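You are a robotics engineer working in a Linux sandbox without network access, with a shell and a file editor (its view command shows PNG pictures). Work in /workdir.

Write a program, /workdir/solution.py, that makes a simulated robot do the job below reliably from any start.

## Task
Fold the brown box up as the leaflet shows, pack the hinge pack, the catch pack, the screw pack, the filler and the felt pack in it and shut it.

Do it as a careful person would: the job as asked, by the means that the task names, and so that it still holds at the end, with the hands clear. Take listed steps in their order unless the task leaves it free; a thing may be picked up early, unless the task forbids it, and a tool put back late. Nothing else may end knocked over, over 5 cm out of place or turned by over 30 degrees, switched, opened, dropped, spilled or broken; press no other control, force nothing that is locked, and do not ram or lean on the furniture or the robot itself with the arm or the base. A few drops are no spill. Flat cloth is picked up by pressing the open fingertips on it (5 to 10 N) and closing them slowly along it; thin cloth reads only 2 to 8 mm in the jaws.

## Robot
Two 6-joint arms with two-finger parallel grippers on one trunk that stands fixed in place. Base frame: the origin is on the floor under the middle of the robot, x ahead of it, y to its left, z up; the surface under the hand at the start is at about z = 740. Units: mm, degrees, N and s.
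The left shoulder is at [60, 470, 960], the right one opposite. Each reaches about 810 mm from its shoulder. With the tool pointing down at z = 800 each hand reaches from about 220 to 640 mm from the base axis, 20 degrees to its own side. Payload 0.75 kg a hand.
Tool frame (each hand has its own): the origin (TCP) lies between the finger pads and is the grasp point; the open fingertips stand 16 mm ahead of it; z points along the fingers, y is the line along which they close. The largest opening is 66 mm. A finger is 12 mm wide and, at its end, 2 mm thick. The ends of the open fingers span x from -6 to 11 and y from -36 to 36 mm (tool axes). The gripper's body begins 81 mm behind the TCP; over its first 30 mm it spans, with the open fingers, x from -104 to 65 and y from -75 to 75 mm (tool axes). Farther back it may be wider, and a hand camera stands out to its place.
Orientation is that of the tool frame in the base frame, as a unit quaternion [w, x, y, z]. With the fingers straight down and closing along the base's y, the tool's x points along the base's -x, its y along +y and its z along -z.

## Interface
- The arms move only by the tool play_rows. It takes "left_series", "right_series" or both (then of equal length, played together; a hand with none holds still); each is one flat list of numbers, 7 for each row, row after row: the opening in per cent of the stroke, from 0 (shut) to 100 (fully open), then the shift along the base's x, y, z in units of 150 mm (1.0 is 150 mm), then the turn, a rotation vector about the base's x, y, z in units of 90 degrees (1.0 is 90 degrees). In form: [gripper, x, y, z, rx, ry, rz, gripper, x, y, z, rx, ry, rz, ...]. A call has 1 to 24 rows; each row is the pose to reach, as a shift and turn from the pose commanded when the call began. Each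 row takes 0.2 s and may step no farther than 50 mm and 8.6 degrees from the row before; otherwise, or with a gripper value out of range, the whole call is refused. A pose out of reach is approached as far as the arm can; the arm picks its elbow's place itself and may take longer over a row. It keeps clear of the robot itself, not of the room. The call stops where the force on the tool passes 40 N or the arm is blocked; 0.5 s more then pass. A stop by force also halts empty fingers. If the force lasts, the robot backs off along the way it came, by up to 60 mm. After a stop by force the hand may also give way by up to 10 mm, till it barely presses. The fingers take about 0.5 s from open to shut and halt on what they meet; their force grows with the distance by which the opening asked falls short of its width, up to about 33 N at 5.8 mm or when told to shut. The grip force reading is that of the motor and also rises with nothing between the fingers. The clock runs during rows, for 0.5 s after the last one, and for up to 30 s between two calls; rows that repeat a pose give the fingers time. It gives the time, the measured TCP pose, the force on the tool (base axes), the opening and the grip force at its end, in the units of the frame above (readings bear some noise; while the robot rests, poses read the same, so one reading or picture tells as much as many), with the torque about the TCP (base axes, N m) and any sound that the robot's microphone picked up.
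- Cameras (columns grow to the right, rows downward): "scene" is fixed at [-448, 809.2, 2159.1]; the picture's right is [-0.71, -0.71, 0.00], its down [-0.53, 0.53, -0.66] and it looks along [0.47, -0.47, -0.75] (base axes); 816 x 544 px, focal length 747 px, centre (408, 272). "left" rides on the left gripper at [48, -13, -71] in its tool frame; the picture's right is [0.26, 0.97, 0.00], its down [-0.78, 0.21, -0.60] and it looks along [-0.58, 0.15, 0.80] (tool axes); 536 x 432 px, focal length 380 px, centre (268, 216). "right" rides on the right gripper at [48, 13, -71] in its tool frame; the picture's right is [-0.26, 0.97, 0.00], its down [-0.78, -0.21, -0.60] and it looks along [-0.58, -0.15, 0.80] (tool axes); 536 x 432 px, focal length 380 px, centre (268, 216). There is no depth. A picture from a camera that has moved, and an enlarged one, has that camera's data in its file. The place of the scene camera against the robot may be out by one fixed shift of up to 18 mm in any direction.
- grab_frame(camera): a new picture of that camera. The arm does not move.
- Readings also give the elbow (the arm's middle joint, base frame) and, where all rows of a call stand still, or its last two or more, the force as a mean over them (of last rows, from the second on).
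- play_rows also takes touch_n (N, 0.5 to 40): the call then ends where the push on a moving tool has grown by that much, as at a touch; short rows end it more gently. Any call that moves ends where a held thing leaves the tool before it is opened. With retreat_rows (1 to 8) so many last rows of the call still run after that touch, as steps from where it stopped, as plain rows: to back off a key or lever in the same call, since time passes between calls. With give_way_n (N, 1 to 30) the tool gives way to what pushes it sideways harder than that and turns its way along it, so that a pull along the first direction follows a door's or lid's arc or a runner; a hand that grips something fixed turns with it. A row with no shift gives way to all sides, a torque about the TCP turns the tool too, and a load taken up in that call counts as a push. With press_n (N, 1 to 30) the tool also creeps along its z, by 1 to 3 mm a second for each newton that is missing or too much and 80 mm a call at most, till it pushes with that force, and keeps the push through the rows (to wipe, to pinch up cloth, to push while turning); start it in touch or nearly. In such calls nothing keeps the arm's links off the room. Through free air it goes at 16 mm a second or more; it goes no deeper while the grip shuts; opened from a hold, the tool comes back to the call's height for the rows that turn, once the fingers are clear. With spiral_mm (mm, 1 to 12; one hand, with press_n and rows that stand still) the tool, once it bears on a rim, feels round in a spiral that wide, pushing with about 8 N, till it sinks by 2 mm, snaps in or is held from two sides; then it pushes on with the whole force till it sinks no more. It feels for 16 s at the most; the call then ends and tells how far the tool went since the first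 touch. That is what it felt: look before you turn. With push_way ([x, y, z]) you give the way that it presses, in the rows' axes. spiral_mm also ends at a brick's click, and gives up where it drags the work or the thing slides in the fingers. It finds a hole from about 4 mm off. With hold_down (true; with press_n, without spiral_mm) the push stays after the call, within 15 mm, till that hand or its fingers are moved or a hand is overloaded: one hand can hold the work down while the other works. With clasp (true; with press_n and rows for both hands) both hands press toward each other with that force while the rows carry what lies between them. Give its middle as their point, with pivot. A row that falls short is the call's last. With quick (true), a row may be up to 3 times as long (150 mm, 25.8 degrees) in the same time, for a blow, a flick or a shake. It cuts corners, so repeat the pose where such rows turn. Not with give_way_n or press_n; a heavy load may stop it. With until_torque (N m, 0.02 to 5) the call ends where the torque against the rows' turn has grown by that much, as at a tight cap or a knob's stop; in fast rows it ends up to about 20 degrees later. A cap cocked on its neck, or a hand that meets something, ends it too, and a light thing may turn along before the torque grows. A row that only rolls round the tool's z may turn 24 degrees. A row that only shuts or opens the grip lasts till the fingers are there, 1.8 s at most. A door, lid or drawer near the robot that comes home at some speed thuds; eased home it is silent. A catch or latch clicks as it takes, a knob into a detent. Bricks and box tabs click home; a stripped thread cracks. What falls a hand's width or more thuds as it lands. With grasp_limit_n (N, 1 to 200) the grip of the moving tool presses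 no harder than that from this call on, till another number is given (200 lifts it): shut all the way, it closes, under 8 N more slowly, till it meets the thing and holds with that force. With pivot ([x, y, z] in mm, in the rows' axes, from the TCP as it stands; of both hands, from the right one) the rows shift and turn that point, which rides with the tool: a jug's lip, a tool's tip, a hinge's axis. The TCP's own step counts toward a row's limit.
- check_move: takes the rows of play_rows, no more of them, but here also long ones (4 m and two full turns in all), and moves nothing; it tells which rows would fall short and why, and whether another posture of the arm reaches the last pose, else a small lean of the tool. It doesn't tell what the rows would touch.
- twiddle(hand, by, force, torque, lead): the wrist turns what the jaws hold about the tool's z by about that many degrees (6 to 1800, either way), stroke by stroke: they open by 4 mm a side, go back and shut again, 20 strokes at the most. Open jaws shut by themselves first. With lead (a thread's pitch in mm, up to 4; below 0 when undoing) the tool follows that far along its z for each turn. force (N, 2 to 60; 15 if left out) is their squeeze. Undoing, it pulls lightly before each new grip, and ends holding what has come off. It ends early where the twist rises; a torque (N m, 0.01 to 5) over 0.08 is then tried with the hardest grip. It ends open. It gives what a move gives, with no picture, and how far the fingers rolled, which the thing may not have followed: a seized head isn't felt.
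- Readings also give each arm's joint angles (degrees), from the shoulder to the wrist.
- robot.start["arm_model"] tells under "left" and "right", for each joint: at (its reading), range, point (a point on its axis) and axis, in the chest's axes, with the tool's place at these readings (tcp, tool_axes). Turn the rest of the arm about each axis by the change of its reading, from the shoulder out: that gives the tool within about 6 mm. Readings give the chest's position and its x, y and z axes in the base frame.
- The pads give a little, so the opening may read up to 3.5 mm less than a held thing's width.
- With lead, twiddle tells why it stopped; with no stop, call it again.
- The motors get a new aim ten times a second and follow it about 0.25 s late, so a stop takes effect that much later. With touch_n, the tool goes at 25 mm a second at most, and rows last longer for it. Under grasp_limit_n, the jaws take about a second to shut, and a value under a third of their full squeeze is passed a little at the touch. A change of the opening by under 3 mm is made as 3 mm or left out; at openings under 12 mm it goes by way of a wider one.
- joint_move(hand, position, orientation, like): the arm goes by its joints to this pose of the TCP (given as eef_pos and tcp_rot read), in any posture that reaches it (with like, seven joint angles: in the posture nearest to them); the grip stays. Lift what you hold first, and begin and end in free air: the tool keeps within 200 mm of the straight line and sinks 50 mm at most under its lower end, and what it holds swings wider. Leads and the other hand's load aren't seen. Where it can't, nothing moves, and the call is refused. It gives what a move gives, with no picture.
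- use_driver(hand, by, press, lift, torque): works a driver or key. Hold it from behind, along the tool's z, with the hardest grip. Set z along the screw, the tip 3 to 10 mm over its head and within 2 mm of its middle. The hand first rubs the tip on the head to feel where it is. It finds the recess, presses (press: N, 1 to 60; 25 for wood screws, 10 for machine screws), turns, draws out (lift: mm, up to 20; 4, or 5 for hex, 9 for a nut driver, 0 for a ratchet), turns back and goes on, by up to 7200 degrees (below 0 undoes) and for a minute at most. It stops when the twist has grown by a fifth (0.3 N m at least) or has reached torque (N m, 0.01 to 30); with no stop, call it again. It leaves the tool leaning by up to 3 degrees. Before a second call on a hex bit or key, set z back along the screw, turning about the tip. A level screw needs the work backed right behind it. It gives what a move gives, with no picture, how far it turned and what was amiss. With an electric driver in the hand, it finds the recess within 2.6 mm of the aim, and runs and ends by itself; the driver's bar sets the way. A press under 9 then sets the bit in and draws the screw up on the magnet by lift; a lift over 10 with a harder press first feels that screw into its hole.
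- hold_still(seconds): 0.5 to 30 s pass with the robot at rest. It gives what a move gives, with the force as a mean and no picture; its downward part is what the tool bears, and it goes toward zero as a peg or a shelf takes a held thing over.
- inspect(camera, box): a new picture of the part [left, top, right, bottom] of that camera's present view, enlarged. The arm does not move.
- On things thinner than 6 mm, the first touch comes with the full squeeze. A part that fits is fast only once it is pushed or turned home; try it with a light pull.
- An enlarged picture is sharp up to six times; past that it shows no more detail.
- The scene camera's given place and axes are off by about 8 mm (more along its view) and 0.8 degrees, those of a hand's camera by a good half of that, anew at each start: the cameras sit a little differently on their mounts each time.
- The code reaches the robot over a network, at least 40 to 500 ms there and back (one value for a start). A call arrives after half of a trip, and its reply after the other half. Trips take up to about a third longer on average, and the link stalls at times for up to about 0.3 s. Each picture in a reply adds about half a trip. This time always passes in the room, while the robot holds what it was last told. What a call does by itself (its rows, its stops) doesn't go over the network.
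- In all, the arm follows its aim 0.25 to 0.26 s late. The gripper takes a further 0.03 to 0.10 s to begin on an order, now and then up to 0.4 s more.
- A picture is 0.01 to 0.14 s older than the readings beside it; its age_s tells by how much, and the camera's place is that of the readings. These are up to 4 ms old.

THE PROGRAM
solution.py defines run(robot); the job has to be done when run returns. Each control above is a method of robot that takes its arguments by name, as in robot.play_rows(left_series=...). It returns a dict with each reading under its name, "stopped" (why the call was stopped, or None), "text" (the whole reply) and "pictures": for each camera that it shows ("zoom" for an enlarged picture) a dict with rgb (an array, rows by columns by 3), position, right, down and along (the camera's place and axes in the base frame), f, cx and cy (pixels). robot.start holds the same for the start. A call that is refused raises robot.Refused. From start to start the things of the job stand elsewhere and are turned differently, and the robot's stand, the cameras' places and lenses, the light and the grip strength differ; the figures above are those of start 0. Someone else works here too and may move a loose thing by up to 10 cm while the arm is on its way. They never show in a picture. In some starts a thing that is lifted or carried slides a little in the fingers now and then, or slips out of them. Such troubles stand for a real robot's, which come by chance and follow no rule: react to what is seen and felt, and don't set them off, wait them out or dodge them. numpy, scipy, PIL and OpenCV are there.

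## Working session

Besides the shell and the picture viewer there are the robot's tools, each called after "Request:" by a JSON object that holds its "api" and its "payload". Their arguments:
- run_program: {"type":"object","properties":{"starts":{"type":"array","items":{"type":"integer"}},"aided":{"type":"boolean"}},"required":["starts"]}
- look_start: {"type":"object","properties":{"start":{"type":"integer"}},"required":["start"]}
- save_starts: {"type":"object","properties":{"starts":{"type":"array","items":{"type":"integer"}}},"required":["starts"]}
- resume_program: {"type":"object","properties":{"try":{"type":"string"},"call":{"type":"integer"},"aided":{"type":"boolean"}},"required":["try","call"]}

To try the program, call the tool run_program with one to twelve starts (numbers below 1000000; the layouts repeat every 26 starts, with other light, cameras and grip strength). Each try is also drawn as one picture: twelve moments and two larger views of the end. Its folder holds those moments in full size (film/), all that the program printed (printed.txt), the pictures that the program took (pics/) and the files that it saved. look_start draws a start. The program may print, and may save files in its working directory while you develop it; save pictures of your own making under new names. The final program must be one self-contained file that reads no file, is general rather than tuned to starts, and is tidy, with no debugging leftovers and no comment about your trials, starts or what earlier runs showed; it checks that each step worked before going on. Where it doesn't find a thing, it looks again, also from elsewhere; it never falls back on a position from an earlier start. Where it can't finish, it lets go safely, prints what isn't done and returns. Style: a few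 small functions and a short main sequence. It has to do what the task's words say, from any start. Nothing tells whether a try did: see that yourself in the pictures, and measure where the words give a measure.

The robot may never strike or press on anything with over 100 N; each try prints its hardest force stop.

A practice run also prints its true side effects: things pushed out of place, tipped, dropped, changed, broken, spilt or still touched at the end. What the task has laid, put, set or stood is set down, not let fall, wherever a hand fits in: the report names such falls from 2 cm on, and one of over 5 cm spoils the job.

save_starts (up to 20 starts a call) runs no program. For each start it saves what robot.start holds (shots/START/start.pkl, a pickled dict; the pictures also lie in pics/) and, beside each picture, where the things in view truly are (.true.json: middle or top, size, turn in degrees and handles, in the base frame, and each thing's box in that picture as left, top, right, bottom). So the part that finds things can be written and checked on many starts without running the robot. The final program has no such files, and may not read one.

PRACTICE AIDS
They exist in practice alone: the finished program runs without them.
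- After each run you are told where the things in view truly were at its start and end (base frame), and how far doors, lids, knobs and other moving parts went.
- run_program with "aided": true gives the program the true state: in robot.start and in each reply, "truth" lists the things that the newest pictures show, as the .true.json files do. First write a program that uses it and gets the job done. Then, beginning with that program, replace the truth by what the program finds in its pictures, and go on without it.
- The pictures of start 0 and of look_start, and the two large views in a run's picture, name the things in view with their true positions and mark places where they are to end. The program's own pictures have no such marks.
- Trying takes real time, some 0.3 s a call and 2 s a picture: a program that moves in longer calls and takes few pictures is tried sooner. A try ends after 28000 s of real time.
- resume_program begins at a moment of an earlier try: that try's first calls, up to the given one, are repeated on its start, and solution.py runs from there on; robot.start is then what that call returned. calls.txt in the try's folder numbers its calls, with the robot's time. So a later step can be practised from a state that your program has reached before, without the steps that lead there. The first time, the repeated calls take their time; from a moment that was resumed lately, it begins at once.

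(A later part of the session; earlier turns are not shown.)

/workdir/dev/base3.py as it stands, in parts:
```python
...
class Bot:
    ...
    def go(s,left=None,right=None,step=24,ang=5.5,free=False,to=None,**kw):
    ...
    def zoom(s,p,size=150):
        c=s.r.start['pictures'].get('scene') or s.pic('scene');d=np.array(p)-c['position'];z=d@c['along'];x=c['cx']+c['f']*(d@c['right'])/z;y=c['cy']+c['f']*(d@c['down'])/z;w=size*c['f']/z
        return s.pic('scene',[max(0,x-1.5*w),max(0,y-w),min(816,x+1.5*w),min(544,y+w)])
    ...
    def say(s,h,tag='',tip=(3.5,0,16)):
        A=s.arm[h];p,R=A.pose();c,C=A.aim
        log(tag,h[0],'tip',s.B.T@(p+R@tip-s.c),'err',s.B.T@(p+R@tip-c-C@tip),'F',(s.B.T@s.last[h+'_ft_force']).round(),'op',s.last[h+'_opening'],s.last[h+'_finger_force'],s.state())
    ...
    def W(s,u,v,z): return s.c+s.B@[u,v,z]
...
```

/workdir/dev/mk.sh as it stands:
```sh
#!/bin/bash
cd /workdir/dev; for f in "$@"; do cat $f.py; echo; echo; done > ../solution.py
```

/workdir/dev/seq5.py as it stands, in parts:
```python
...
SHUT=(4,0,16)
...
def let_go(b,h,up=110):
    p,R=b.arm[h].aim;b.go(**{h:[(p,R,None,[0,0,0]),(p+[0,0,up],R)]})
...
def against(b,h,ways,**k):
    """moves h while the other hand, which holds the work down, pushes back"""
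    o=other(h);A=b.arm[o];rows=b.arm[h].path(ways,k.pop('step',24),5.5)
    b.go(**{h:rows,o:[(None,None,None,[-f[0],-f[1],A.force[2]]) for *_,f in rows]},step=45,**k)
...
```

```bash
cd /workdir/dev; cat base3.py rec.py seq5.py seq6a.py seq6.py
```

```text
import pickle, time
np.set_printoptions(suppress=True,precision=1,linewidth=200)
FAKE=None;HANDS=('left','right');STIFF=np.array([300,320,420,120,120,40.])
LAG=np.array([[.2,2.4,.7,.3,.4,.45],[-.25,.2,-.5,-.5,-.3,-.3]])
CAL={4:{'left':([0.67,0.32,-0.62,-2.6,-0.63,-1.0],[-5.62,-1.41,-0.7]),'right':([0.65,0.17,-0.13,-2.02,-0.55,-2.5],[-2.14,3.02,0.19])},
     1:{'left':([1.42,0.63,-0.25,-4.96,-1.33,1.0],[-4.5,-3.51,3.39]),'right':([-0.64,-0.15,-0.3,1.85,-2.01,-3.5],[-9.63,0.45,-0.9])}}
def quat(q): return Rot.from_quat([q[1],q[2],q[3],q[0]]).as_matrix()
def log(*a):
    with open('log.txt','a') as f: print(*a,file=f)
class Arm:
    def __init__(s,bot,h,cal):
        s.bot,s.h=bot,h;s.offset,s.shift=map(np.array,cal);s.lag=LAG.copy();s.way=np.zeros(6);s.grip=bot.last[h+'_opening']/.66 if bot.last[h+'_finger_force']<2 else 0.;s.grip=min(s.grip,100.);s.force=np.zeros(3);s.resync()
    def resync(s):
        s.q=s.joints();s.aim=s.pose();s.sent=(np.array(s.bot.last[s.h+'_eef_pos']),quat(s.bot.last[s.h+'_tcp_rot']));s.way[:]=0;s.force=np.zeros(3)
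    def joints(s): return np.array(s.bot.last[s.h+'_joint angles'])[[0,1,3,4,5,6]]+s.offset
    def pose(s):
        q=s.joints();pa,Ra=forward(s.h,q-s.offset);pb,Rb=forward(s.h,q)
        return s.bot.last[s.h+'_eef_pos']+pb-pa+s.shift,Rb@Ra.T@quat(s.bot.last[s.h+'_tcp_rot'])
    def order(s,p,R,f):
        q=nearest(s.h,p-s.shift,R,s.q)
        if q is None: raise RuntimeError(f'reach {s.h} {p} {inverse(s.h,p-s.shift,R)}')
        give=np.degrees(jacobian(s.h,q).T@np.r_[f,np.cross(16*R[:,2],f)]/1000/STIFF)
        s.way=np.clip(s.way+(q-s.q)/.06,-1,1);s.q=q
        s.qc=q+give-s.offset-s.lag.mean(0)-(s.lag[1]-s.lag[0])/2*s.way
        a,B=forward(s.h,s.qc);return a+[-.3,-.3*SIDE[s.h],.5],B
    def learn(s,before):
        now=s.joints()
        for j in range(6):
            if abs(s.way[j])==1 and (now[j]-before[j])*s.way[j]>-.05 and (abs(now[j]-before[j])>.1 or (s.q[j]-now[j])*s.way[j]>0):
                k=int(s.way[j]>0);s.lag[k,j]=np.clip(s.lag[k,j]+now[j]-s.q[j],LAG[k,j]-1.2,LAG[k,j]+1.2)
    def path(s,ways,step,ang):
        (p,R),g,f,out=s.aim,s.grip,s.force,[]
        for w in ways:
            w=tuple(w)+(None,)*4
            p1,R1,g,f1=[b if a is None else a for a,b in zip(w,(p,R,g,f))];p1,f1=np.array(p1,float),np.array(f1,float)
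            rv=Rot.from_matrix(R1@R.T).as_rotvec()
            n=max(1,int(np.ceil(max(np.linalg.norm(p1-p)/step,np.linalg.norm(f1-f)/4,np.degrees(np.linalg.norm(rv))/ang))))
            for i in range(1,n+1): out.append((p+(p1-p)*i/n,Rot.from_rotvec(rv*i/n).as_matrix()@R,g,f+(f1-f)*i/n))
            p,R,f=p1,R1,f1
        return out
class Bot:
    def __init__(s,robot,start):
        s.r=robot;s.last=robot.start;s.angles={};s.next_angles={};s.tag='';s.arm={h:Arm(s,h,CAL[start][h]) for h in HANDS}
    def go(s,left=None,right=None,step=24,ang=5.5,free=False,to=None,**kw):
        s.next_angles={**s.angles,**(to or {})}
        P={h:s.arm[h].path(w,step,ang) for h,w in(('left',left),('right',right)) if w}
        n=max(len(v) for v in P.values())
        for h in P: P[h]+= [P[h][-1]]*(n-len(P[h]))
        if FAKE: FAKE.check(s,P,s.tag)
        s.angles=s.next_angles
        rows=[{h:(*s.arm[h].order(P[h][i][0],P[h][i][1],P[h][i][3]),P[h][i][2]) for h in P} for i in range(n)]
        for h in P: A=s.arm[h];p,R,A.grip,A.force=P[h][-1];A.aim=(p,R)
        rows=s.split(rows);k=int(np.ceil(len(rows)/np.ceil(len(rows)/24)))
        while rows:
            a={};before={};now,rows=rows[:k],rows[k:]
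            for h in P:
                A=s.arm[h];p0,R0=A.sent;before[h]=A.joints()
                a[h+'_series']=[float(x) for row in now for x in (row[h][2],*((row[h][0]-p0)/150),*(Rot.from_matrix(row[h][1]@R0.T).as_rotvec()/(np.pi/2)))]
                A.sent=now[-1][h][:2]
            r=s.last=s.r.play_rows(**a,**kw)
            odd=[l for l in r['text'].split('\n') if not l.startswith(('clock','left_','right_','chest','left joints','right joints'))]
            if odd or r['stopped']: log('ODD',r['clock'],odd)
            if r['stopped'] and 'left the tool' in r['stopped']:
                for h in P: s.arm[h].sent=(np.array(r[h+'_eef_pos']),quat(r[h+'_tcp_rot']))
                rows=s.split(now[int(r['stopped'].split()[3])-1:]+rows)
            elif r['stopped'] or any('out of reach' in l for l in odd): raise RuntimeError('stopped')
        if free:
            for h in P: s.arm[h].learn(before[h])
    def split(s,old):
        rows=[];prev={h:s.arm[h].sent for h in old[0]}
        for new in old:
            rv={h:Rot.from_matrix(new[h][1]@prev[h][1].T).as_rotvec() for h in new}
            m=int(np.ceil(max(max(np.linalg.norm(new[h][0]-prev[h][0])/49.5,np.degrees(np.linalg.norm(rv[h]))/8.5,1) for h in new)))
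            for j in range(1,m+1): rows.append({h:(prev[h][0]+(new[h][0]-prev[h][0])*j/m,Rot.from_rotvec(rv[h]*j/m).as_matrix()@prev[h][1],new[h][2]) for h in new})
            prev=new
        return rows
    def jump(s,h,p,R,*_):
        A=s.arm[h];a,B=A.order(p,R,np.zeros(3))
        s.last=s.r.joint_move(hand=h,position=[float(x) for x in a],orientation=[float(x) for x in np.roll(Rot.from_matrix(B).as_quat(),1)],like=[float(x) for x in np.insert(A.qc,2,0)])
        A.sent=(a,B);A.aim=(p,R);A.force=np.zeros(3)
    def settle(s,*hands,n=3,tol=.8):
        for i in range(n):
            off=[h for h in hands if np.linalg.norm(s.arm[h].aim[0]-s.arm[h].pose()[0])>tol]
            if not off: break
            for h in off:
                A=s.arm[h];e=A.q-A.joints();A.way=np.where(np.abs(e)>[.04,.04,.06,.15,.1,.3],np.sign(e),0)
            s.go(free=True,**{h:[(None,)] for h in off})
    def pic(s,cam,box=None):
        r=s.r.inspect(camera=cam,box=[int(x) for x in box]) if box is not None else s.r.grab_frame(camera=cam)
        s.last=dict(s.last,truth=r.get('truth'));return list(r['pictures'].values())[0]
    def zoom(s,p,size=150):
        c=s.r.start['pictures'].get('scene') or s.pic('scene');d=np.array(p)-c['position'];z=d@c['along'];x=c['cx']+c['f']*(d@c['right'])/z;y=c['cy']+c['f']*(d@c['down'])/z;w=size*c['f']/z
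        return s.pic('scene',[max(0,x-1.5*w),max(0,y-w),min(816,x+1.5*w),min(544,y+w)])
    def state(s):
        T={t['name']:t for t in s.last.get('truth') or []};b=T.get('brown box',{})
        return f"{b.get('centre')} {b.get('yaw')} t{b.get('tilt')} "+' '.join(f"{''.join(w[0] for w in n[10:].split())}={t['now']:.1f}" for n,t in T.items() if abs(t.get('now',0))>.4)
    def say(s,h,tag='',tip=(3.5,0,16)):
        A=s.arm[h];p,R=A.pose();c,C=A.aim
        log(tag,h[0],'tip',s.B.T@(p+R@tip-s.c),'err',s.B.T@(p+R@tip-c-C@tip),'F',(s.B.T@s.last[h+'_ft_force']).round(),'op',s.last[h+'_opening'],s.last[h+'_finger_force'],s.state())
    def truth_frame(s):
        if FAKE: return
        T={t['name']:t for t in s.last.get('truth') or []};A=[];Bq=[]
        known={'brown box front wall':(0,-101.5),'brown box back wall':(0,101.5),'brown box right side':(101.5,0),'brown box left side':(-101.5,0)}
        for n,uv in known.items():
            if n in T: A.append(uv);Bq.append(T[n]['pivot'][:2])
        if 'brown box' not in T: return
        A.append((0,0));Bq.append(T['brown box']['centre'][:2]);A=np.array(A,float);Bq=np.array(Bq,float);a=A-A.mean(0);c=Bq-Bq.mean(0)
        y=T['brown box']['yaw'];w=100.**2*.5
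        yaw=np.degrees(np.arctan2((a[:,0]*c[:,1]-a[:,1]*c[:,0]).sum()+w*np.sin(np.radians(y)),(a*c).sum()+w*np.cos(np.radians(y))))
        s.frame(Bq.mean(0)-rz(yaw)[:2,:2]@A.mean(0),yaw)
    def frame(s,c,yaw): s.c=np.array([*c,740.]);s.B=rz(yaw)
    def W(s,u,v,z): return s.c+s.B@[u,v,z]
def at(p,R,tip=(3.5,0,16),g=None,f=None):
    return (np.array(p)-R@tip,R,g,f)
def axes(z,y):
    z=unit(z);y=unit(y-z*np.dot(y,z));return np.array([np.cross(y,z),y,z]).T
import pickle, os, time
class Rec:
    """Records every call; answers the first n calls from an earlier record when resuming."""
    def __init__(s,robot,old=None,n=0):
        s.robot=robot;s.Refused=robot.Refused;s.start=robot.start;s.old=[];s.i=0;s.out=open('rec.pkl','wb')
        if old:
            with open(f'/workdir/runs/{old}/rec.pkl','rb') as f:
                s.start=pickle.load(f);s.old=[pickle.load(f) for _ in range(n)]
        pickle.dump(s.start,s.out)
    def __getattr__(s,name):
        def call(**kw):
            if s.i<len(s.old):
                n,k,r=s.old[s.i]
                if n!=name or repr(k)[:2000]!=repr(kw)[:2000]: log('REPLAY DIFFERS',s.i+1,n,name)
            else:
                try: r=getattr(s.robot,name)(**kw)
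                except s.Refused as e: r=str(e)
            s.i+=1;pickle.dump((name,kw,r),s.out);s.out.flush()
            if isinstance(r,str): raise s.Refused(r)
            return r
        return call
def cs(a): return np.cos(np.radians(a)),np.sin(np.radians(a))
SHUT=(4,0,16)
def lowtip(R,y=0):
    return (10 if R[2,0]<-.08 else -2 if R[2,0]>.08 else 4,y,16)
def hold(b,h,u,v,R,force=25,over=110):
    t=lowtip(R);W=b.W
    b.go(**{h:[at(W(u,v,over),R,t,g=0),at(W(u,v,14),R,t)]},free=True);b.settle(h,n=1,tol=2)
    b.go(**{h:[at(W(u,v,3),R,t),at(W(u,v,3),R,t,f=[0,0,-force])]},step=8);b.say(h,'hold',t)
def let_go(b,h,up=110):
    p,R=b.arm[h].aim;b.go(**{h:[(p,R,None,[0,0,0]),(p+[0,0,up],R)]})
def other(h): return 'left' if h=='right' else 'right'
def against(b,h,ways,**k):
    """moves h while the other hand, which holds the work down, pushes back"""
    o=other(h);A=b.arm[o];rows=b.arm[h].path(ways,k.pop('step',24),5.5)
    b.go(**{h:rows,o:[(None,None,None,[-f[0],-f[1],A.force[2]]) for *_,f in rows]},step=45,**k)
def wait(b,t):
    while t>0: b.last=b.r.hold_still(seconds=min(t,30));t-=30
def on(b,panel,uv,angles,out=0):
    R,t=panel_frames(angles)[panel];return b.W(*(R@[*uv,-1.5-out]+t))
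def slide(b,c,yaw,spots=((0,-60),(0,230))):
    b.tag='slide';b.truth_frame();c0=b.c[:2].copy();y0=np.degrees(np.arctan2(b.B[1,0],b.B[0,0]));dy=(yaw-y0+180)%360-180
    pt=lambda uv,k,z: np.r_[c0+(c-c0)*k+rz(y0+dy*k)[:2,:2]@uv,740+z]
    R={'left':tool(-65,32),'right':tool(55,25)};T={h:lowtip(R[h]) for h in HANDS};S=dict(zip(HANDS,spots))
    both=lambda f,**k:b.go(**{h:f(h) for h in HANDS},**k)
    for h in HANDS: b.jump(h,*at(pt(S[h],0,110),R[h],T[h]))
    both(lambda h:[at(pt(S[h],0,100),R[h],T[h],g=0),at(pt(S[h],0,12),R[h],T[h])],free=True)
    both(lambda h:[at(pt(S[h],0,3),R[h],T[h]),at(pt(S[h],0,3),R[h],T[h],f=[0,0,-10])],step=8)
    for h in HANDS:b.say(h,'press',T[h])
    both(lambda h:[at(pt(S[h],k,3),R[h],T[h],f=4*unit(pt(S[h],1,0)-pt(S[h],0,0))+[0,0,-10]) for k in np.linspace(0,1,12)],step=15)
    b.frame(c,yaw)
    for h in HANDS:b.say(h,'slid',T[h])
    both(lambda h:[(None,None,None,b.arm[h].force+.8*(b.arm[h].aim[0]-b.arm[h].pose()[0])*[1,1,0])])
    for h in HANDS:b.say(h,'slid',T[h])
    both(lambda h:[(None,None,None,[0,0,0]),at(pt(S[h],1,110),R[h],T[h])]);b.pic('scene');b.truth_frame();log(b.c,b.B[:2,0])
def side(b,h,s):
    b.tag=f'side{s}';b.truth_frame();W=b.W;B=b.B;t=SIDE[h];lean=28 if s>0 else 42
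    c,n=cs(lean);R=B@turn([0,s,0],6)@axes([0,-t*n,-c],np.array([t,0,0]));tip=(10,33*s*t,16);go=lambda left,**k:b.go(**{h:left},**k)
    P=lambda r,a,dz=0,out=0: b.W(s*(101.5+r*cs(a)[0]+out*cs(a)[1]),V,1.5+r*cs(a)[1]-out*cs(a)[0]+dz)
    def force(a,N,F): c,n=cs(a);return B@[s*(-N*c-F*n),0,-N*n+F*c]
    V=(25 if s>0 else 50)*t
    go([at(W(s*163,V,90),R,tip,g=100),at(W(s*163,V,10),R,tip)],free=True);b.settle(h);b.say(h,'over',tip)
    for N,arc in((15,(4,8,12,15,18,21)),(10,(4,8,12,16,22,28,35,42,50))):
        go([at(W(s*162,V,.5),R,tip,f=[0,0,-2])],step=4)
        against(b,h,[at(W(s*155,V,.5),R,tip,f=force(0,2,-2)),at(W(s*155,V,.5),R,tip,f=force(0,N,-1))],step=4);b.say(h,'edge',tip)
        against(b,h,[at(P(53.5,a,0,1.2),R,tip,f=force(a,N-a/10,min(5,a/2))) for a in arc],to={('side',s):arc[-1]});b.say(h,f'lift',tip);a=arc[-1]
        against(b,h,[at(P(53.5,a*.7,0,1.2),R,tip,f=force(a*.7,5,1)),at(P(64,a*.55),R,tip,f=[0,0,0])],to={('side',s):a*.4},step=6);b.say(h,'off',tip)
        if N==15: go([at(W(s*163,V,8),R,tip)],step=10)
    b.truth_frame();V=45*t;o=other(h);let_go(b,o,10);hold(b,o,-20*s,-40*t,b.arm[o].aim[1],25,20)
    go([at(W(s*165,V,25),R,tip),at(W(s*163,V,6),R,tip)],step=12)
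    way=[at(P(53.5,a,-d,1.5),R,tip,f=force(a,N,F)) for a,d,N,F in [(20,13,0,0),(22,13,4,2),(32,13,4,4),(45,13,3,4),(60,12,1,4)]]
    against(b,h,way,step=6,to={('side',s):60});b.say(h,'half',tip)
    against(b,h,[at(P(45,a,0,1.5),R,tip,f=force(a,0,F)) for a,F in ((75,4),(90,4),(105,4),(120,5),(132,6),(142,10),(150,14))],step=8,to={('side',s):151});b.say(h,f'pushed',tip)
    for i in range(2): wait(b,6);b.say(h,f'held',tip)
    against(b,h,[at(P(47,a,0,4),R,tip,f=[0,0,0]) for a in [*range(140,65,-15),70]],step=10,to={('side',s):90});b.say(h,'back',tip)
    go([at(P(50,70,55,4),R,tip)],step=15)
def wall_point(b,s,sa,z,i,v): C,S=cs(sa);return b.W(s*(101.5+z*C-i*S),v,1.5+z*S+i*C)
def ear(b,h,s,t,lean,hlean,sa=85,top=154):
    b.tag=f'ear{s}{t}';b.truth_frame();W=b.W;B=b.B;go=lambda left,**k:b.go(**{h:left},**k);o=other(h)
    c,n=cs(hlean);H=B@turn([0,s,0],90-sa)@axes([0,t*n,-c],np.array([-t,0,0]))
    c,n=cs(lean);R=B@axes([0,-t*n,-c],np.array([t,0,0]));e=('ear',s,t)
    def sweep(a,r,z=36):
        c,n=cs(a);return at(wall_point(b,s,sa,z,r*n-1.5*c-9*np.clip(c*4,-1,1),t*(98.2+r*c+1.5*n+6*np.clip(n*4,-1,1))),R,SHUT,g=0)
    b.go(**{o:[at(wall_point(b,s,sa,90,0,-t*50),H,SHUT,g=50)],h:[sweep(-45,56,85)]},free=True)
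    b.go(**{o:[at(wall_point(b,s,sa,34,0,-t*20),H,SHUT)],h:[sweep(-45,56)]},free=True,step=15);b.settle(o,h,n=2,tol=1.5)
    b.go(**{o:[(None,None,0)]*3+[(None,None,0,[0,0,-8])]});b.say(o,'pinched',SHUT)
    go([sweep(*x) for x in((-30,54),(-10,50),(15,46),(30,43),(45,42))],step=8,to={e:45});b.say(h,'45',SHUT)
    go([sweep(a,42) for a in(60,75,90)],step=8,to={e:90});b.say(h,'90',SHUT)
    go([sweep(a,42) for a in(105,120,135,top)],step=8,to={e:top});b.say(h,'top',SHUT)
    wait(b,8);b.say(h,'held',SHUT)
    go([sweep(a,42) for a in(130,110,90,72)],step=10,to={e:85});b.say(h,'back',SHUT)
    b.go(**{o:[(None,None,0,[0,0,0]),(None,None,50),(None,None,50)]})
    b.go(**{k:[(b.arm[k].aim[0]+[0,0,60],)] for k in HANDS},step=15);b.say(h,'left',SHUT)
def part1(b):
    W=b.W
    slide(b,np.array([400,-5]),180)
    b.go(right=[at(W(-20,0,130),tool(80,42))],left=[at(W(100,-60,130),tool(-90,25))])
    hold(b,'right',-20,0,tool(80,42),30)
    side(b,'left',1);let_go(b,'right')
    b.go(right=[at(W(-90,90,130),tool(85,35))]);hold(b,'left',5,20,tool(-85,42),30)
    side(b,'right',-1);let_go(b,'left',90);b.zoom(W(0,0,0),200)
def part2(b):
    ear(b,'right',-1,1,25,42);ear(b,'right',1,1,28,40);ear(b,'left',1,-1,28,40);ear(b,'left',-1,-1,30,42)
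    b.zoom(b.W(0,0,0),200)
SY=-1
def Rf(b,tilt): c,n=cs(tilt);return b.B@axes([0,n,-c],np.array([0,SY,0.]))
def front(b,h='left'):
    b.tag='front';b.truth_frame();W=b.W;B=b.B;go=lambda left,**k:b.go(**{h:left},**k)
    R=Rf(b,25);tip=(4,-33*SY,16);F=lambda y,z:B@[0,y,z];N=7
    b.go(right=[at(W(0,45,110),tool(80,35))],left=[at(W(0,-170,130),b.arm[h].aim[1])]);b.jump(h,*at(W(0,-222,110),R,tip));hold(b,'right',0,45,tool(80,35),25)
    go([at(W(0,-222,90),R,tip,g=100),at(W(0,-222,10),R,tip)],free=True);b.settle(h);b.say(h,'over',tip)
    for k in range(2):
        go([at(W(0,-221,1),R,tip,f=[0,0,-2])],step=4)
        against(b,h,[at(W(0,-213,1),R,tip,f=F(2,-2)),at(W(0,-213,1),R,tip,f=F(N,-1))],step=4);b.say(h,'edge',tip)
        for v,z,t in((-212,10,27),(-210,20,31),(-206,32,37),(-199,45,44),(-190,58,50)):
            against(b,h,[at(W(0,v,z),Rf(b,t),tip,f=F(N-z/20,2))],step=5);b.say(h,f'lift {z}',tip)
        against(b,h,[at(W(0,-203,38),Rf(b,45),tip,f=F(2,1)),at(W(0,-222,22),Rf(b,40),tip,f=[0,0,0])],to={'front':10},step=6);b.say(h,'off',tip)
        if k==0: go([at(W(0,-222,8),R,tip)],step=10)
    R=Rf(b,10);N=12
    go([at(W(0,-222,8),R,tip)],step=10)
    go([at(W(0,-221,.5),R,tip,f=[0,0,-2])],step=4)
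    against(b,h,[at(W(0,-213,.5),R,tip,f=F(2,-2)),at(W(0,-213,.5),R,tip,f=F(N,-1))],step=4);b.say(h,'edge3',tip)
    for v,z,t,n in((-212.5,10,16,12),(-211,20,24,12),(-207,32,33,11),(-200,45,42,9),(-190,58,48,6)):
        against(b,h,[at(W(0,v,z),Rf(b,t),tip,f=F(n,3.5-n*z/120))],step=5);b.say(h,f'lift {z}',tip)
    against(b,h,[at(W(0,-203,38),Rf(b,45),tip,f=F(2,1)),at(W(0,-222,22),Rf(b,40),tip,f=[0,0,0])],to={'front':10},step=6);b.say(h,'off',tip)
    R=Rf(b,42)
    go([at(W(0,-226,22),R,SHUT,g=0),at(W(0,-226,8),R,SHUT),at(W(0,-212,7),R,SHUT)],step=8);b.say(h,'under',SHUT)
    for A in((12,24,36),(48,60,72),(82,90)):
        against(b,h,[at(on(b,'inner',(0,-197),{'front':a},1),R,SHUT,f=F(2.5*cs(a)[1],2.5*cs(a)[0])) for a in A],step=12,to={'front':A[-1]});b.say(h,f'front {A[-1]}',SHUT)
def roll(b,h='left'):
    b.tag='roll';W=b.W;B=b.B;go=lambda left,**k:b.go(**{h:left},**k);F=lambda y,z:B@[0,y,z]
    for A in([(15,42,10),(30,40,25)],[(45,32,45),(60,25,62)],[(75,20,60),(90,15,0)],[(105,8,0),(120,0,0)],[(135,-4,0),(150,-5,0)],[(165,-5,0),(180,-4,0)]):
        ways=[]
        for psi,tilt,gap in A:
            ang={'front':90,'top':min(90,psi*.75),'inner':psi-min(90,psi*.75)};p=on(b,'inner',(0,-197),ang,0);vp=((p-b.c)@B)[1];c,n=cs(psi)
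            gap=gap or (vp+103)/cs(tilt)[0]
            ways.append(at(p,Rf(b,tilt),(4,SY*(gap/2+(1 if psi<90 else 0)),16),g=gap/.66,f=F(max(7*c,4),-7*n)))
        against(b,h,ways,step=8,to=ang);b.say(h,f'roll {psi}',SHUT)
        if psi in(60,120,180): b.zoom(W(0,-100,20),120)
    go([(None,None,0)]*3);b.say(h,'shut',SHUT)
    go([(None,None,40,[0,0,0])]*2);b.say(h,'open',SHUT)
    let_go(b,h,70);b.say(h,'up',SHUT);b.zoom(W(0,-100,20),120)
def run(robot):
    b=Bot(Rec(robot,None if FAKE else '026_start1',159),1);b.frame((407,13),169.56)
    part1(b);part2(b);front(b);roll(b)
```

View /tmp/a.png

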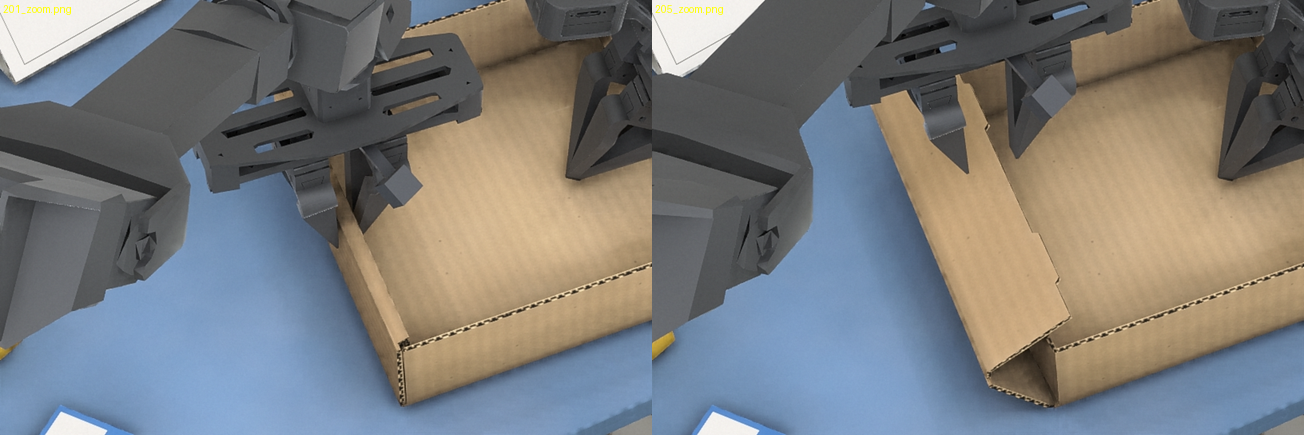

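```bash
cd /workdir; ls runs; tail -22 runs/027_start1/log.txt; tail -25 runs/027_start1/calls.txt | cut -c1-200; cat dev/lg.sh dev/fk.sh; cat dev/fake.py
```

```text
002_start3
003_start4
004_start1
004_start4
005_start1
006_start1
007_start1
007_start4
008_start1
009_start1
010_start1
011_start1
012_start1
013_start1
014_start1
015_start1
016_start1
017_start1
018_start1
019_start1
020_start1
021_start1
022_start1
023_start1
024_start1
025_start1
026_start1
027_start1
lift 10 l tip [   0.4 -212.5    9.5] err [ 0.4 -0.  -0.5] F [-3. -6. -3.] op 65.9 0.3 [414.0, 2.0, 741.0] 177.0 t0 iw=1.4 wt=1.8 fw=3.4 lbe=88.0 rbe=85.6 lfe=84.1 rfe=83.2 ls=84.5
lift 20 l tip [   0.3 -211.3   19.6] err [ 0.3 -0.3 -0.4] F [-1. -5. -2.] op 65.9 0.1 [414.0, 2.0, 741.0] 177.0 t0 iw=4.2 wt=4.8 fw=5.9 lbe=88.0 rbe=85.6 lfe=84.1 ls=84.5 rs=84.6
lift 32 l tip [  -0.  -205.5   32.6] err [-0.   1.5  0.6] F [-3. -3. -2.] op 65.9 0.6 [414.0, 2.0, 741.0] 177.0 t0 iw=7.2 wt=8.1 fw=11.3 lbe=88.0 rbe=85.6 ls=84.5 rs=84.6 lfe=84.1
lift 45 l tip [   0.  -198.4   45.6] err [0.  1.6 0.6] F [-5. -2. -4.] op 65.9 0.0 [414.0, 2.0, 741.0] 177.0 t0 iw=8.7 wt=9.8 fw=17.4 lbe=88.0 rbe=85.6 ls=84.5 rs=84.6 lfe=84.1
lift 58 l tip [   0.6 -189.9   57.8] err [ 0.6  0.1 -0.2] F [-4. -1. -3.] op 65.9 0.1 [414.0, 2.0, 741.0] 177.0 t0 iw=8.5 wt=9.6 lbe=88.0 rbe=85.6 fw=25.1 ls=84.5 rs=84.6 lfe=84.1
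off l tip [   1.4 -223.6   21. ] err [ 1.4 -1.6 -1. ] F [-1.  0.  0.] op 65.9 0.1 [414.0, 2.0, 741.0] 177.0 t0 iw=0.9 wt=0.8 lbe=88.0 rbe=85.6 fw=7.5 ls=84.5 rs=84.6 lfe=84.1
under l tip [  -0.3 -212.9    8.1] err [-0.3 -0.9  1.1] F [ 2. -0.  2.] op 0.0 23.2 [414.0, 2.0, 741.0] 177.0 t0 iw=0.9 wt=0.8 lbe=88.0 rbe=85.6 fw=7.5 ls=84.5 rs=84.6 lfe=84.1
front 36 l tip [  -4.9 -186.9   58.3] err [-4.9 -6.7  2.6] F [ 2. -8.  1.] op 0.0 22.9 [416.0, 1.0, 741.0] 176.0 t0 iw=13.1 wt=14.2 lbe=88.0 fw=24.0 rbe=85.6 ls=84.5 rs=84.6 lfe=84.1
front 72 l tip [  -1.2 -136.1   91.5] err [-1.2 -2.7 -0. ] F [-0. -2. -3.] op 0.0 23.1 [416.0, 1.0, 741.0] 176.0 t0 iw=7.0 wt=9.1 fw=64.1 lbe=88.0 rbe=85.6 lfe=85.3 rfe=85.5 ls=84.1
front 90 l tip [   0.4 -105.3   97.5] err [ 0.4 -1.3  0.5] F [ 3. -4.  1.] op 0.0 23.6 [416.0, 1.0, 741.0] 176.0 t0 iw=6.4 wt=8.4 fw=83.5 lbe=88.0 rbe=85.6 rfe=88.6 lfe=88.5 ls=83.9
roll 30 l tip [ -0.1 -91.   87.3] err [-0.1  1.8  3.5] F [ 2. -4.  6.] op 25.2 0.5 [416.0, 1.0, 741.0] 176.0 t0 iw=13.3 wt=18.0 fw=90.6 lbe=88.0 rbe=85.6 rfe=91.1 lfe=91.2 ls=83.9
roll 60 l tip [  0.9 -91.6  67.4] err [0.9 4.  2.5] F [ 3. -0.  6.] op 62.8 1.7 [416.0, 1.0, 741.0] 176.0 t0 wt=47.8 iw=12.5 fw=90.2 rfe=93.2 lfe=93.9 lbe=88.0 rbe=85.6 ls=83.8
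roll 90 l tip [  1.  -81.1  53.4] err [1.  0.3 0.5] F [ 5. -5.  8.] op 45.8 1.7 [416.0, 1.0, 741.0] 176.0 t0 wt=74.1 iw=14.0 fw=90.7 rfe=97.6 lfe=98.0 lbe=87.9 rbe=85.6 ls=86.5
roll 120 l tip [ -0.2 -83.1  40.2] err [-0.2 -0.   2.1] F [ 5. -7.  9.] op 39.9 1.8 [416.0, 1.0, 741.0] 176.0 t0 wt=73.1 iw=46.9 fw=90.6 lfe=94.3 rfe=94.3 lbe=87.9 rbe=85.6 ls=87.4
ODD 323.0 ['stopped in row 2 (left hand): the held thing left the tool; the commanded pose is now the measured one']
roll 150 l tip [  0.4 -90.7  25.7] err [ 0.4 -1.3  0.1] F [ 1. -3. -1.] op 26.7 3.7 [416.0, 0.0, 741.0] 176.0 t0 iw=77.4 wt=76.4 fw=89.4 lfe=89.9 rfe=89.6 lbe=87.9 rbe=85.6 ls=88.4
ODD 329.2 ['stopped in row 2 (left hand): the held thing left the tool; the commanded pose is now the measured one']
ODD 330.6 ['stopped in row 1 (left hand): the held thing left the tool; the commanded pose is now the measured one']
roll 180 l tip [ -2.2 -96.8  27.7] err [-2.2  1.5  8.5] F [ 2. -4. -3.] op 8.4 29.6 [417.0, -1.0, 742.0] 176.0 t0 iw=110.9 wt=69.1 fw=90.4 rfe=89.9 lfe=89.9 lbe=87.9 rbe=85.5 ls=88.3
shut l tip [ -2.4 -96.6  28.1] err [-2.4  1.7  8.9] F [-1. -2.  0.] op 8.4 29.2 [417.0, -1.0, 742.0] 176.0 t0 iw=111.2 wt=68.8 fw=90.4 rfe=90.0 lfe=90.0 lbe=87.9 rbe=85.5 ls=88.3
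open l tip [ -1.7 -94.   29.2] err [-1.7  4.3 10. ] F [-1.  5. -1.] op 26.7 0.8 [417.0, -2.0, 741.0] 176.0 t0 wt=63.5 iw=94.4 fw=88.2 rfe=89.5 lfe=89.4 lbe=87.9 rbe=85.5 ls=88.3
up l tip [ -3.9 -95.   96.2] err [-3.9  3.3  7. ] F [-0. -0. -2.] op 26.5 0.1 [417.0, -1.0, 741.0] 176.0 t0 iw=63.3 wt=43.2 lbe=87.9 rbe=85.5 fw=51.7 lfe=85.5 rfe=86.0 ls=87.7
144 299.7 s play_rows
145 301.2 s play_rows
146 302.6 s play_rows
147 304.1 s play_rows
148 306.4 s play_rows
149 309.0 s play_rows
150 310.9 s play_rows
151 312.8 s play_rows
152 314.2 s play_rows
153 315.7 s play_rows
154 317.1 s play_rows
155 317.3 s inspect
156 318.8 s play_rows
157 320.3 s play_rows
158 320.4 s inspect
159 323.0 s play_rows
160 327.0 s play_rows
161 329.2 s play_rows
162 330.6 s play_rows
163 331.4 s play_rows
164 331.5 s inspect
165 332.9 s play_rows
166 333.9 s play_rows
167 335.6 s play_rows
168 335.7 s inspect
#!/bin/bash
# newest run's log from a pattern on; repeats of box pose and angles are dropped
cd /workdir; d=${2:-$(ls -d runs/* | tail -1)}; echo $d $(tail -1 $d/calls.txt)
python3 - "$d" "${1:-.}" <<'P'
import sys,re
old={};on=False
for l in open(sys.argv[1]+'/log.txt'):
    l=l.rstrip();on=on or re.search(sys.argv[2],l)
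    m=re.search(r'\[\d+\.0, -?\d+\.0, \d+\.0\] \S+ t\d+',l)
    if m:
        if old.get('box')==m[0]: l=l.replace(m[0],'')
        old['box']=m[0]
    for k,v in re.findall(r' ([a-z]+)=(-?[\d.]+)',l):
        if abs(old.get(k,0)-float(v))<.6: l=l.replace(f' {k}={v}','')
        else: old[k]=float(v)
    if on: print(re.sub(r' +',' ',re.sub(r'(\d)\.0?(?!\d)',r'\1',l)).replace('[ ','[').replace(' ]',']').replace(' t0','')[:230])
P
grep -A30 Traceback $d/printed.txt | tail -3
#!/bin/bash
# dry run; hides clearances that only involve fingers against card
cd /workdir/dev; python3 fake.py ${1:-1} 2>&1 | python3 -c "
import sys,re
for l in sys.stdin:
    m=re.sub(r'[\"\x27]. f[+-] (\([^)]*\)|front|top|inner|back|lid|flap)[\"\x27]: -?\d+,? ?','',l)
    if not m.strip().endswith('{}'): print(m,end='')
"
"""Kinematic stand-in for the robot: catches reach errors, near collisions and typos before a real try."""
import sys,pickle,json,numpy as np
sys.path.insert(0,'/workdir/dev')
from geom import *
class Fake:
    class Refused(Exception): pass
    def __init__(s,n,g):
        s.start=pickle.load(open(f'/workdir/shots/{n}/start.pkl','rb'));s.start['truth']=json.load(open(f'/workdir/shots/{n}/pics/000_scene.true.json'))['things'];s.G=g;g['FAKE']=s
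        s.P={h:(np.array(s.start[h+'_eef_pos']),Rot.from_quat(np.roll(s.start[h+'_tcp_rot'],-1)).as_matrix()) for h in SIDE};s.t=0;s.g={h:100 for h in SIDE};s.q={h:inverse(h,*s.P[h]) for h in SIDE};s.n=0;s.bot=None
    def reply(s):
        r=dict(s.start,text='clock',clock=s.t,pictures={});s.n+=1
        for h,(p,R) in s.P.items():
            r[h+'_eef_pos']=list(p);r[h+'_tcp_rot']=list(np.roll(Rot.from_matrix(R).as_quat(),1));r[h+'_joint angles']=list(np.insert(s.q[h],2,0));r[h+'_opening']=s.g[h]*.66
        return r
    def play_rows(s,left_series=None,right_series=None,**k):
        for h,x in(('left',left_series),('right',right_series)):
            if not x: continue
            x=np.reshape(x,(-1,7));p0,R0=s.P[h];assert len(x)<=24
            for r in x:
                p,R=p0+150*r[1:4],Rot.from_rotvec(r[4:]*np.pi/2).as_matrix()@R0;pp,RR=s.P[h]
                assert np.linalg.norm(p-pp)<=50 and np.degrees(Rot.from_matrix(R@RR.T).magnitude())<=8.6,'row too long'
                q=nearest(h,p,R,s.q[h])
                if q is None or np.abs(q-s.q[h]).max()>25: print('JOINTS',s.n,h,s.q[h],q)
                s.P[h]=(p,R);s.g[h]=r[0];s.q[h]=s.q[h] if q is None else q
        s.t+=.2*len(left_series or right_series)/7+.7;return s.reply()
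    def joint_move(s,hand,position,orientation,like=None):
        s.P[hand]=(np.array(position),Rot.from_quat(np.roll(orientation,-1)).as_matrix());s.q[hand]=nearest(hand,*s.P[hand],np.delete(like,2));s.t+=3;return s.reply()
    def hold_still(s,seconds): s.t+=seconds;return s.reply()
    def grab_frame(s,camera): return dict(truth=s.start['truth'],pictures={camera:s.start['pictures'][camera]})
    def inspect(s,camera,box): return s.grab_frame(camera)
    def check(s,b,rows,tag):
        """rows: per hand list of (p,R,g,f); prints the least clearances"""
        low={}
        def note(k,v): low[k]=min(low.get(k,1e9),v)
        n=max(map(len,rows.values()));q={h:b.arm[h].q for h in SIDE}
        for i in range(n):
            parts={}
            for h in SIDE:
                p,R,g,f=rows[h][i] if h in rows else (*b.arm[h].aim,b.arm[h].grip,0)
                qq=nearest(h,p-b.arm[h].shift,R,q[h])
                if qq is None: print('UNREACHABLE',tag,h,p,inverse(h,p,R));continue
                q[h]=qq;parts[h]=hand_parts(h,p,R,g*.66,qq)
                if h in rows: note(h[0]+' joints',margin(qq));note(h[0]+' sing',abs(qq[4]))
                for k,P in parts[h].items():
                    if h in rows:
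                        if k[0]!='f' or k=='fore': note(f'{h[0]} {k} table',P[:,2].min()-740)
                        note(f'{h[0]} {k} platform',np.hypot(np.maximum(P[:,0]-170,0),np.maximum(P[:,2]-833,0)).min()-10)
                    for A in ([b.angles] if i<n-1 else [b.angles,b.next_angles]) if i in(0,n-1) or b.angles==b.next_angles else []:
                        if i==n-1 and A is b.angles and b.angles!=b.next_angles: continue
                        for nme,d in box_clear(P,b.c,b.B,A).items():
                            if not(k in('f+','f-') and nme=='base'): note(f'{h[0]} {k} {nme}',d)
            if len(parts)==2:
                T=cKDTree(np.vstack(list(parts['left'].values())));note('hands',T.query(np.vstack(list(parts['right'].values())))[0].min()-15)
        bad={k:round(v) for k,v in low.items() if v<(3 if ' f+' in k or ' f-' in k else 8)}
        if bad: print(s.n,tag,bad)
if __name__=='__main__':
    g={};exec(compile(open('/workdir/solution.py').read(),'solution.py','exec'),g);f=Fake(int(sys.argv[1]),g)
    import os;os.makedirs('/tmp/fk',exist_ok=True);os.chdir('/tmp/fk');g['run'](f);print('fake ok',f.t,f.n)
```

```bash
cd /workdir; python3 -c "
import json
d=json.load(open([f for f in __import__('glob').glob('shots/1/pics/*scene*true.json')][0]))
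for t in d if isinstance(d,list) else d.get('things',d): print(t)
" | cut -c1-600; cat dev/geom.py
```

```text
{'name': 'brown box', 'centre': [407.0, 13.0, 741.0], 'size': [203.0, 203.0, 3.0], 'yaw': 170.0, 'tilt': 0, 'foot_top_z': [740.0, 743.0], 'box': [322, 281, 460, 394]}
{'name': 'hinge pack', 'centre': [354.0, 287.0, 750.0], 'size': [78.0, 46.0, 20.0], 'yaw': 129.0, 'tilt': 0, 'foot_top_z': [740.0, 760.0], 'box': [229, 391, 279, 442]}
{'name': 'brown box inside', 'top': [407.0, 12.0, 743.0], 'size': [176.0, 166.0], 'yaw': 170.0}
{'name': 'catch pack', 'centre': [364.0, -473.0, 750.0], 'size': [70.0, 44.0, 20.0], 'yaw': -135.0, 'tilt': 0, 'foot_top_z': [740.0, 760.0], 'box': [599, 241, 640, 271]}
{'name': 'screw pack', 'centre': [477.0, 304.0, 750.0], 'size': [60.0, 40.0, 20.0], 'yaw': -156.0, 'tilt': 0, 'foot_top_z': [740.0, 760.0]}
{'name': 'filler', 'centre': [455.0, -459.0, 750.0], 'size': [50.0, 50.0, 20.0], 'yaw': 169.0, 'tilt': 0, 'foot_top_z': [740.0, 760.0], 'box': [573, 217, 599, 241]}
{'name': 'felt pack', 'centre': [325.0, -393.0, 749.0], 'size': [56.0, 36.0, 18.0], 'yaw': 177.0, 'tilt': 0, 'foot_top_z': [740.0, 758.0], 'box': [582, 268, 615, 300]}
{'name': 'brown box lid', 'centre': [361.0, -234.0, 741.0], 'moves': 'turns', 'axis': [-0.98, 0.18, 0.0], 'pivot': [379.0, -139.0, 741.0], 'now': 0.0, 'shut_open': [90.0, 0.0], 'box': [452, 255, 587, 356]}
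{'name': 'brown box right side', 'centre': [281.0, 37.0, 741.0], 'moves': 'turns', 'axis': [0.18, 0.98, 0.0], 'pivot': [307.0, 32.0, 741.0], 'now': 0.0, 'shut_open': [90.0, 0.0], 'box': [349, 365, 468, 420]}
{'name': 'brown box right lid wing', 'centre': [245.0, -216.0, 741.0], 'handles': [[227.0, -225.0, 741.0]], 'moves': 'turns', 'axis': [0.18, 0.98, 0.0], 'pivot': [266.0, -216.0, 741.0], 'now': 0.0, 'shut_open': [90.0, 0.0], 'box': [491, 332, 584, 369]}
{'name': 'brown box right front ear', 'centre': [304.0, 162.0, 741.0], 'handles': [[313.0, 183.0, 741.0]], 'moves': 'turns', 'axis': [0.98, -0.18, 0.0], 'pivot': [298.0, 133.0, 741.0], 'now': -0.0, 'shut_open': [90.0, 0.0], 'box': [315, 395, 356, 425]}
{'name': 'brown box back wall', 'centre': [384.0, -113.0, 741.0], 'moves': 'turns', 'axis': [-0.98, 0.18, 0.0], 'pivot': [389.0, -87.0, 741.0], 'now': -0.0, 'shut_open': [90.0, 0.0], 'box': [425, 275, 489, 365]}
{'name': 'brown box lid flap', 'centre': [340.0, -350.0, 741.0], 'handles': [[337.0, -365.0, 741.0]], 'moves': 'turns', 'axis': [-0.98, 0.18, 0.0], 'pivot': [344.0, -329.0, 741.0], 'now': 0.0, 'shut_open': [90.0, 0.0], 'box': [545, 256, 604, 328]}
{'name': 'brown box left lid wing', 'centre': [477.0, -259.0, 741.0], 'handles': [[490.0, -274.0, 741.0]], 'moves': 'turns', 'axis': [-0.18, -0.98, 0.0], 'pivot': [457.0, -252.0, 741.0], 'now': 0.0, 'shut_open': [90.0, 0.0], 'box': [454, 242, 540, 276]}
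{'name': 'brown box right back ear', 'centre': [258.0, -89.0, 741.0], 'handles': [[258.0, -112.0, 741.0]], 'moves': 'turns', 'axis': [-0.98, 0.18, 0.0], 'pivot': [263.0, -60.0, 741.0], 'now': 0.0, 'shut_open': [90.0, 0.0], 'box': [459, 358, 498, 389]}
{'name': 'brown box front wall', 'centre': [430.0, 139.0, 741.0], 'moves': 'turns', 'axis': [0.98, -0.18, 0.0], 'pivot': [426.0, 113.0, 741.0], 'now': -0.0, 'shut_open': [90.0, 0.0], 'box': [294, 305, 347, 403]}
"""design-time clearance checks"""
from kin import *
exec(open('/workdir/dev/box.py').read())
from scipy.spatial import cKDTree
def boxpts(x,y,z,d=8):
    g=[np.linspace(a,b,max(2,int(abs(b-a)/d)+1)) for a,b in(x,y,z)];P=np.stack(np.meshgrid(*g,indexing='ij'),-1)
    m=np.ones(P.shape[:3],bool);m[1:-1,1:-1,1:-1]=0;return P[m]
def finger():
    P=[]
    for z in np.arange(16,-73,-3):
        x0=np.interp(z,[-72,-60,-55,16],[-19,-19,-26,-2]);x1=np.interp(z,[-72,-60,-50,-38,16],[20,20,29,24,10]);y0=np.interp(z,[-55,16],[6,0]);y1=np.interp(z,[-38,16],[24,2])
        P+=[(x,y,z) for x in np.linspace(x0,x1,5) for y in(y0,y1)]
    return np.array(P)
FING=finger()
big=boxpts((-22,22),(-22,22),(-13,13))@ry(25).T+[-89,0,-114]
BODY={h:dict(rail=boxpts((-19,19),(-75,75),(-98,-72)),plate=boxpts((-38,30),(-25,25),(-132,-84)),big=np.r_[big,boxpts((-70,-38),(-10,10),(-130,-112))],cam=boxpts((44,64),(13*SIDE[h]-11,13*SIDE[h]+11),(-94,-71)),wrist=boxpts((-28,28),(-28,28),(-225,-132),12)) for h in SIDE}
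def hand_parts(h,p,R,opening,q=None):
    d={k:v@R.T+p for k,v in BODY[h].items()}
    for s in(1,-1): d['f+' if s>0 else 'f-']=((FING+[0,opening/2,0])*[1,s,1])@R.T+p
    if q is not None:
        up=rz(SIDE[h]*q[0])@ry(q[1]);fo=up@ry(q[2]);d['fore']=boxpts((-22,22),(-32,32),(0,290),16)@fo.T+[60,-SIDE[h]*470,960]+up@[60,0,300]
    return d
def poly_dist(P,poly):
    a=np.array(poly,float);b=np.roll(a,-1,0);e=b-a;w=P[:,None,:2]-a;t=np.clip((w*e).sum(2)/(e*e).sum(1),0,1)
    d=np.linalg.norm(w-t[...,None]*e,axis=2).min(1);inside=(e[:,0]*w[...,1]-e[:,1]*w[...,0]>=0).all(1)
    return np.hypot(np.where(inside,0,d),P[:,2])-1.5
def box_clear(P,c,B,angles):
    P=(P-c)@B;return {n:poly_dist((P-t)@R,PANELS[n][3]).min() for n,(R,t) in panel_frames(angles).items()}
```

```bash
cd /workdir/dev; python3 - <<'P'
s=open('seq6a.py').read()
i=s.index("    go([(None,None,0)]*3);b.say(h,'shut',SHUT)")
s=s[:i]+'''    for fz in (8,16,24):
        against(b,h,[(None,None,None,F(4,-fz))]*2);b.say(h,f'down {fz}',SHUT)
    b.zoom(W(0,-100,20),120)
    for g in (9,11,13,16,20):
        against(b,h,[(None,None,g/.66,F(4,-6))]*2);b.say(h,f'gap {g}',SHUT)
    b.zoom(W(0,-100,20),120)
    go([(None,None,40,[0,0,0])]*2);b.say(h,'open',SHUT)
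    let_go(b,h,70);b.say(h,'up',SHUT);b.zoom(W(0,-100,20),120)
'''
open('seq6a.py','w').write(s)
P
sed -i "s/'026_start1',159/'027_start1',164/" seq6.py; ./mk.sh kin box base3 rec seq5 seq6a seq6
```

```text
(no output)
```

Request:
{"api": "resume_program", "payload": {"try": "027_start1", "call": 164, "aided": true}}

```text
start 1: the program ran to its end; ended at 351 s after 14 calls; force stops 0; side effects: fit box is still touched; picture: runs/028_start1/film.png
truly, at the start (base frame, mm): brown box middle [407.0, 13.0, 741.0], turned 170.0 degrees; hinge pack middle [354.0, 287.0, 750.0], turned 129.0 degrees; brown box inside top [407.0, 12.0, 743.0], turned 170.0 degrees; catch pack middle [364.0, -473.0, 750.0], turned -135.0 degrees; screw pack middle [477.0, 304.0, 750.0], turned -156.0 degrees; filler middle [455.0, -459.0, 750.0], turned 169.0 degrees; felt pack middle [325.0, -393.0, 749.0], turned 177.0 degrees; brown box lid middle [361.0, -234.0, 741.0], turned to 0.0 degrees (shut 90.0, open 0.0); brown box right side middle [281.0, 37.0, 741.0], turned to 0.0 degrees (shut 90.0, open 0.0); brown box right lid wing middle [245.0, -216.0, 741.0], turned to 0.0 degrees (shut 90.0, open 0.0); brown box right front ear middle [304.0, 162.0, 741.0], turned to -0.0 degrees (shut 90.0, open 0.0); brown box back wall middle [384.0, -113.0, 741.0], turned to -0.0 degrees (shut 90.0, open 0.0); brown box lid flap middle [340.0, -350.0, 741.0], turned to 0.0 degrees (shut 90.0, open 0.0); brown box left lid wing middle [477.0, -259.0, 741.0], turned to 0.0 degrees (shut 90.0, open 0.0); brown box right back ear middle [258.0, -89.0, 741.0], turned to 0.0 degrees (shut 90.0, open 0.0); brown box front wall middle [430.0, 139.0, 741.0], turned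 to -0.0 degrees (shut 90.0, open 0.0)
truly, at the end (base frame, mm): brown box middle [418.0, -2.0, 741.0], turned 175.0 degrees; hinge pack middle [354.0, 287.0, 750.0], turned 129.0 degrees; brown box inside top [418.0, -4.0, 743.0], turned 175.0 degrees; catch pack middle [364.0, -473.0, 750.0], turned -135.0 degrees; screw pack middle [477.0, 304.0, 750.0], turned -156.0 degrees; filler middle [455.0, -459.0, 750.0], turned 169.0 degrees; felt pack middle [328.0, -409.0, 749.0], turned 176.0 degrees; brown box inner wall middle [427.0, 107.0, 798.0], turned to 66.5 degrees (shut 90.0, open 0.0); brown box wall top middle [429.0, 132.0, 787.0], turned to 43.2 degrees (shut 90.0, open 0.0); brown box back wall middle [407.0, -130.0, 741.0], turned to 0.1 degrees (shut 90.0, open 0.0); brown box left back ear middle [483.0, -107.0, 769.0], turned to 87.9 degrees (shut 90.0, open 0.0); brown box right back ear middle [337.0, -96.0, 769.0], turned to 85.5 degrees (shut 90.0, open 0.0); brown box front wall middle [428.0, 116.0, 762.0], turned to 51.8 degrees (shut 90.0, open 0.0); brown box right front ear middle [353.0, 104.0, 769.0], turned to 86.0 degrees (shut 90.0, open 0.0); brown box left side middle [520.0, -10.0, 768.0], turned to 87.6 degrees (shut 90.0, open 0.0); brown box right side middle [316.0, 6.0, 768.0], turned to 88.3 degrees (shut 90.0, open 0.0)
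truly, parts that move: brown box lid turns from 90 (shut) to 0 (open) degrees: 0 at the start, -0.2 to 0 on the way, -0 at the end; brown box right side turns from 90 (shut) to 0 (open) degrees: 0 at the start, 0 to 88.7 on the way, 88.3 at the end; brown box right lid wing turns from 90 (shut) to 0 (open) degrees: 0 at the start, 0 to 0 on the way, 0 at the end; brown box right front ear turns from 90 (shut) to 0 (open) degrees: -0 at the start, -0 to 90 on the way, 86 at the end; brown box back wall turns from 90 (shut) to 0 (open) degrees: -0 at the start, -0 to 0.4 on the way, 0.1 at the end; brown box lid flap turns from 90 (shut) to 0 (open) degrees: 0 at the start, 0 to 0 on the way, 0 at the end; brown box left lid wing turns from 90 (shut) to 0 (open) degrees: 0 at the start, 0 to 0 on the way, 0 at the end; brown box right back ear turns from 90 (shut) to 0 (open) degrees: 0 at the start, 0 to 85.6 on the way, 85.5 at the end
```

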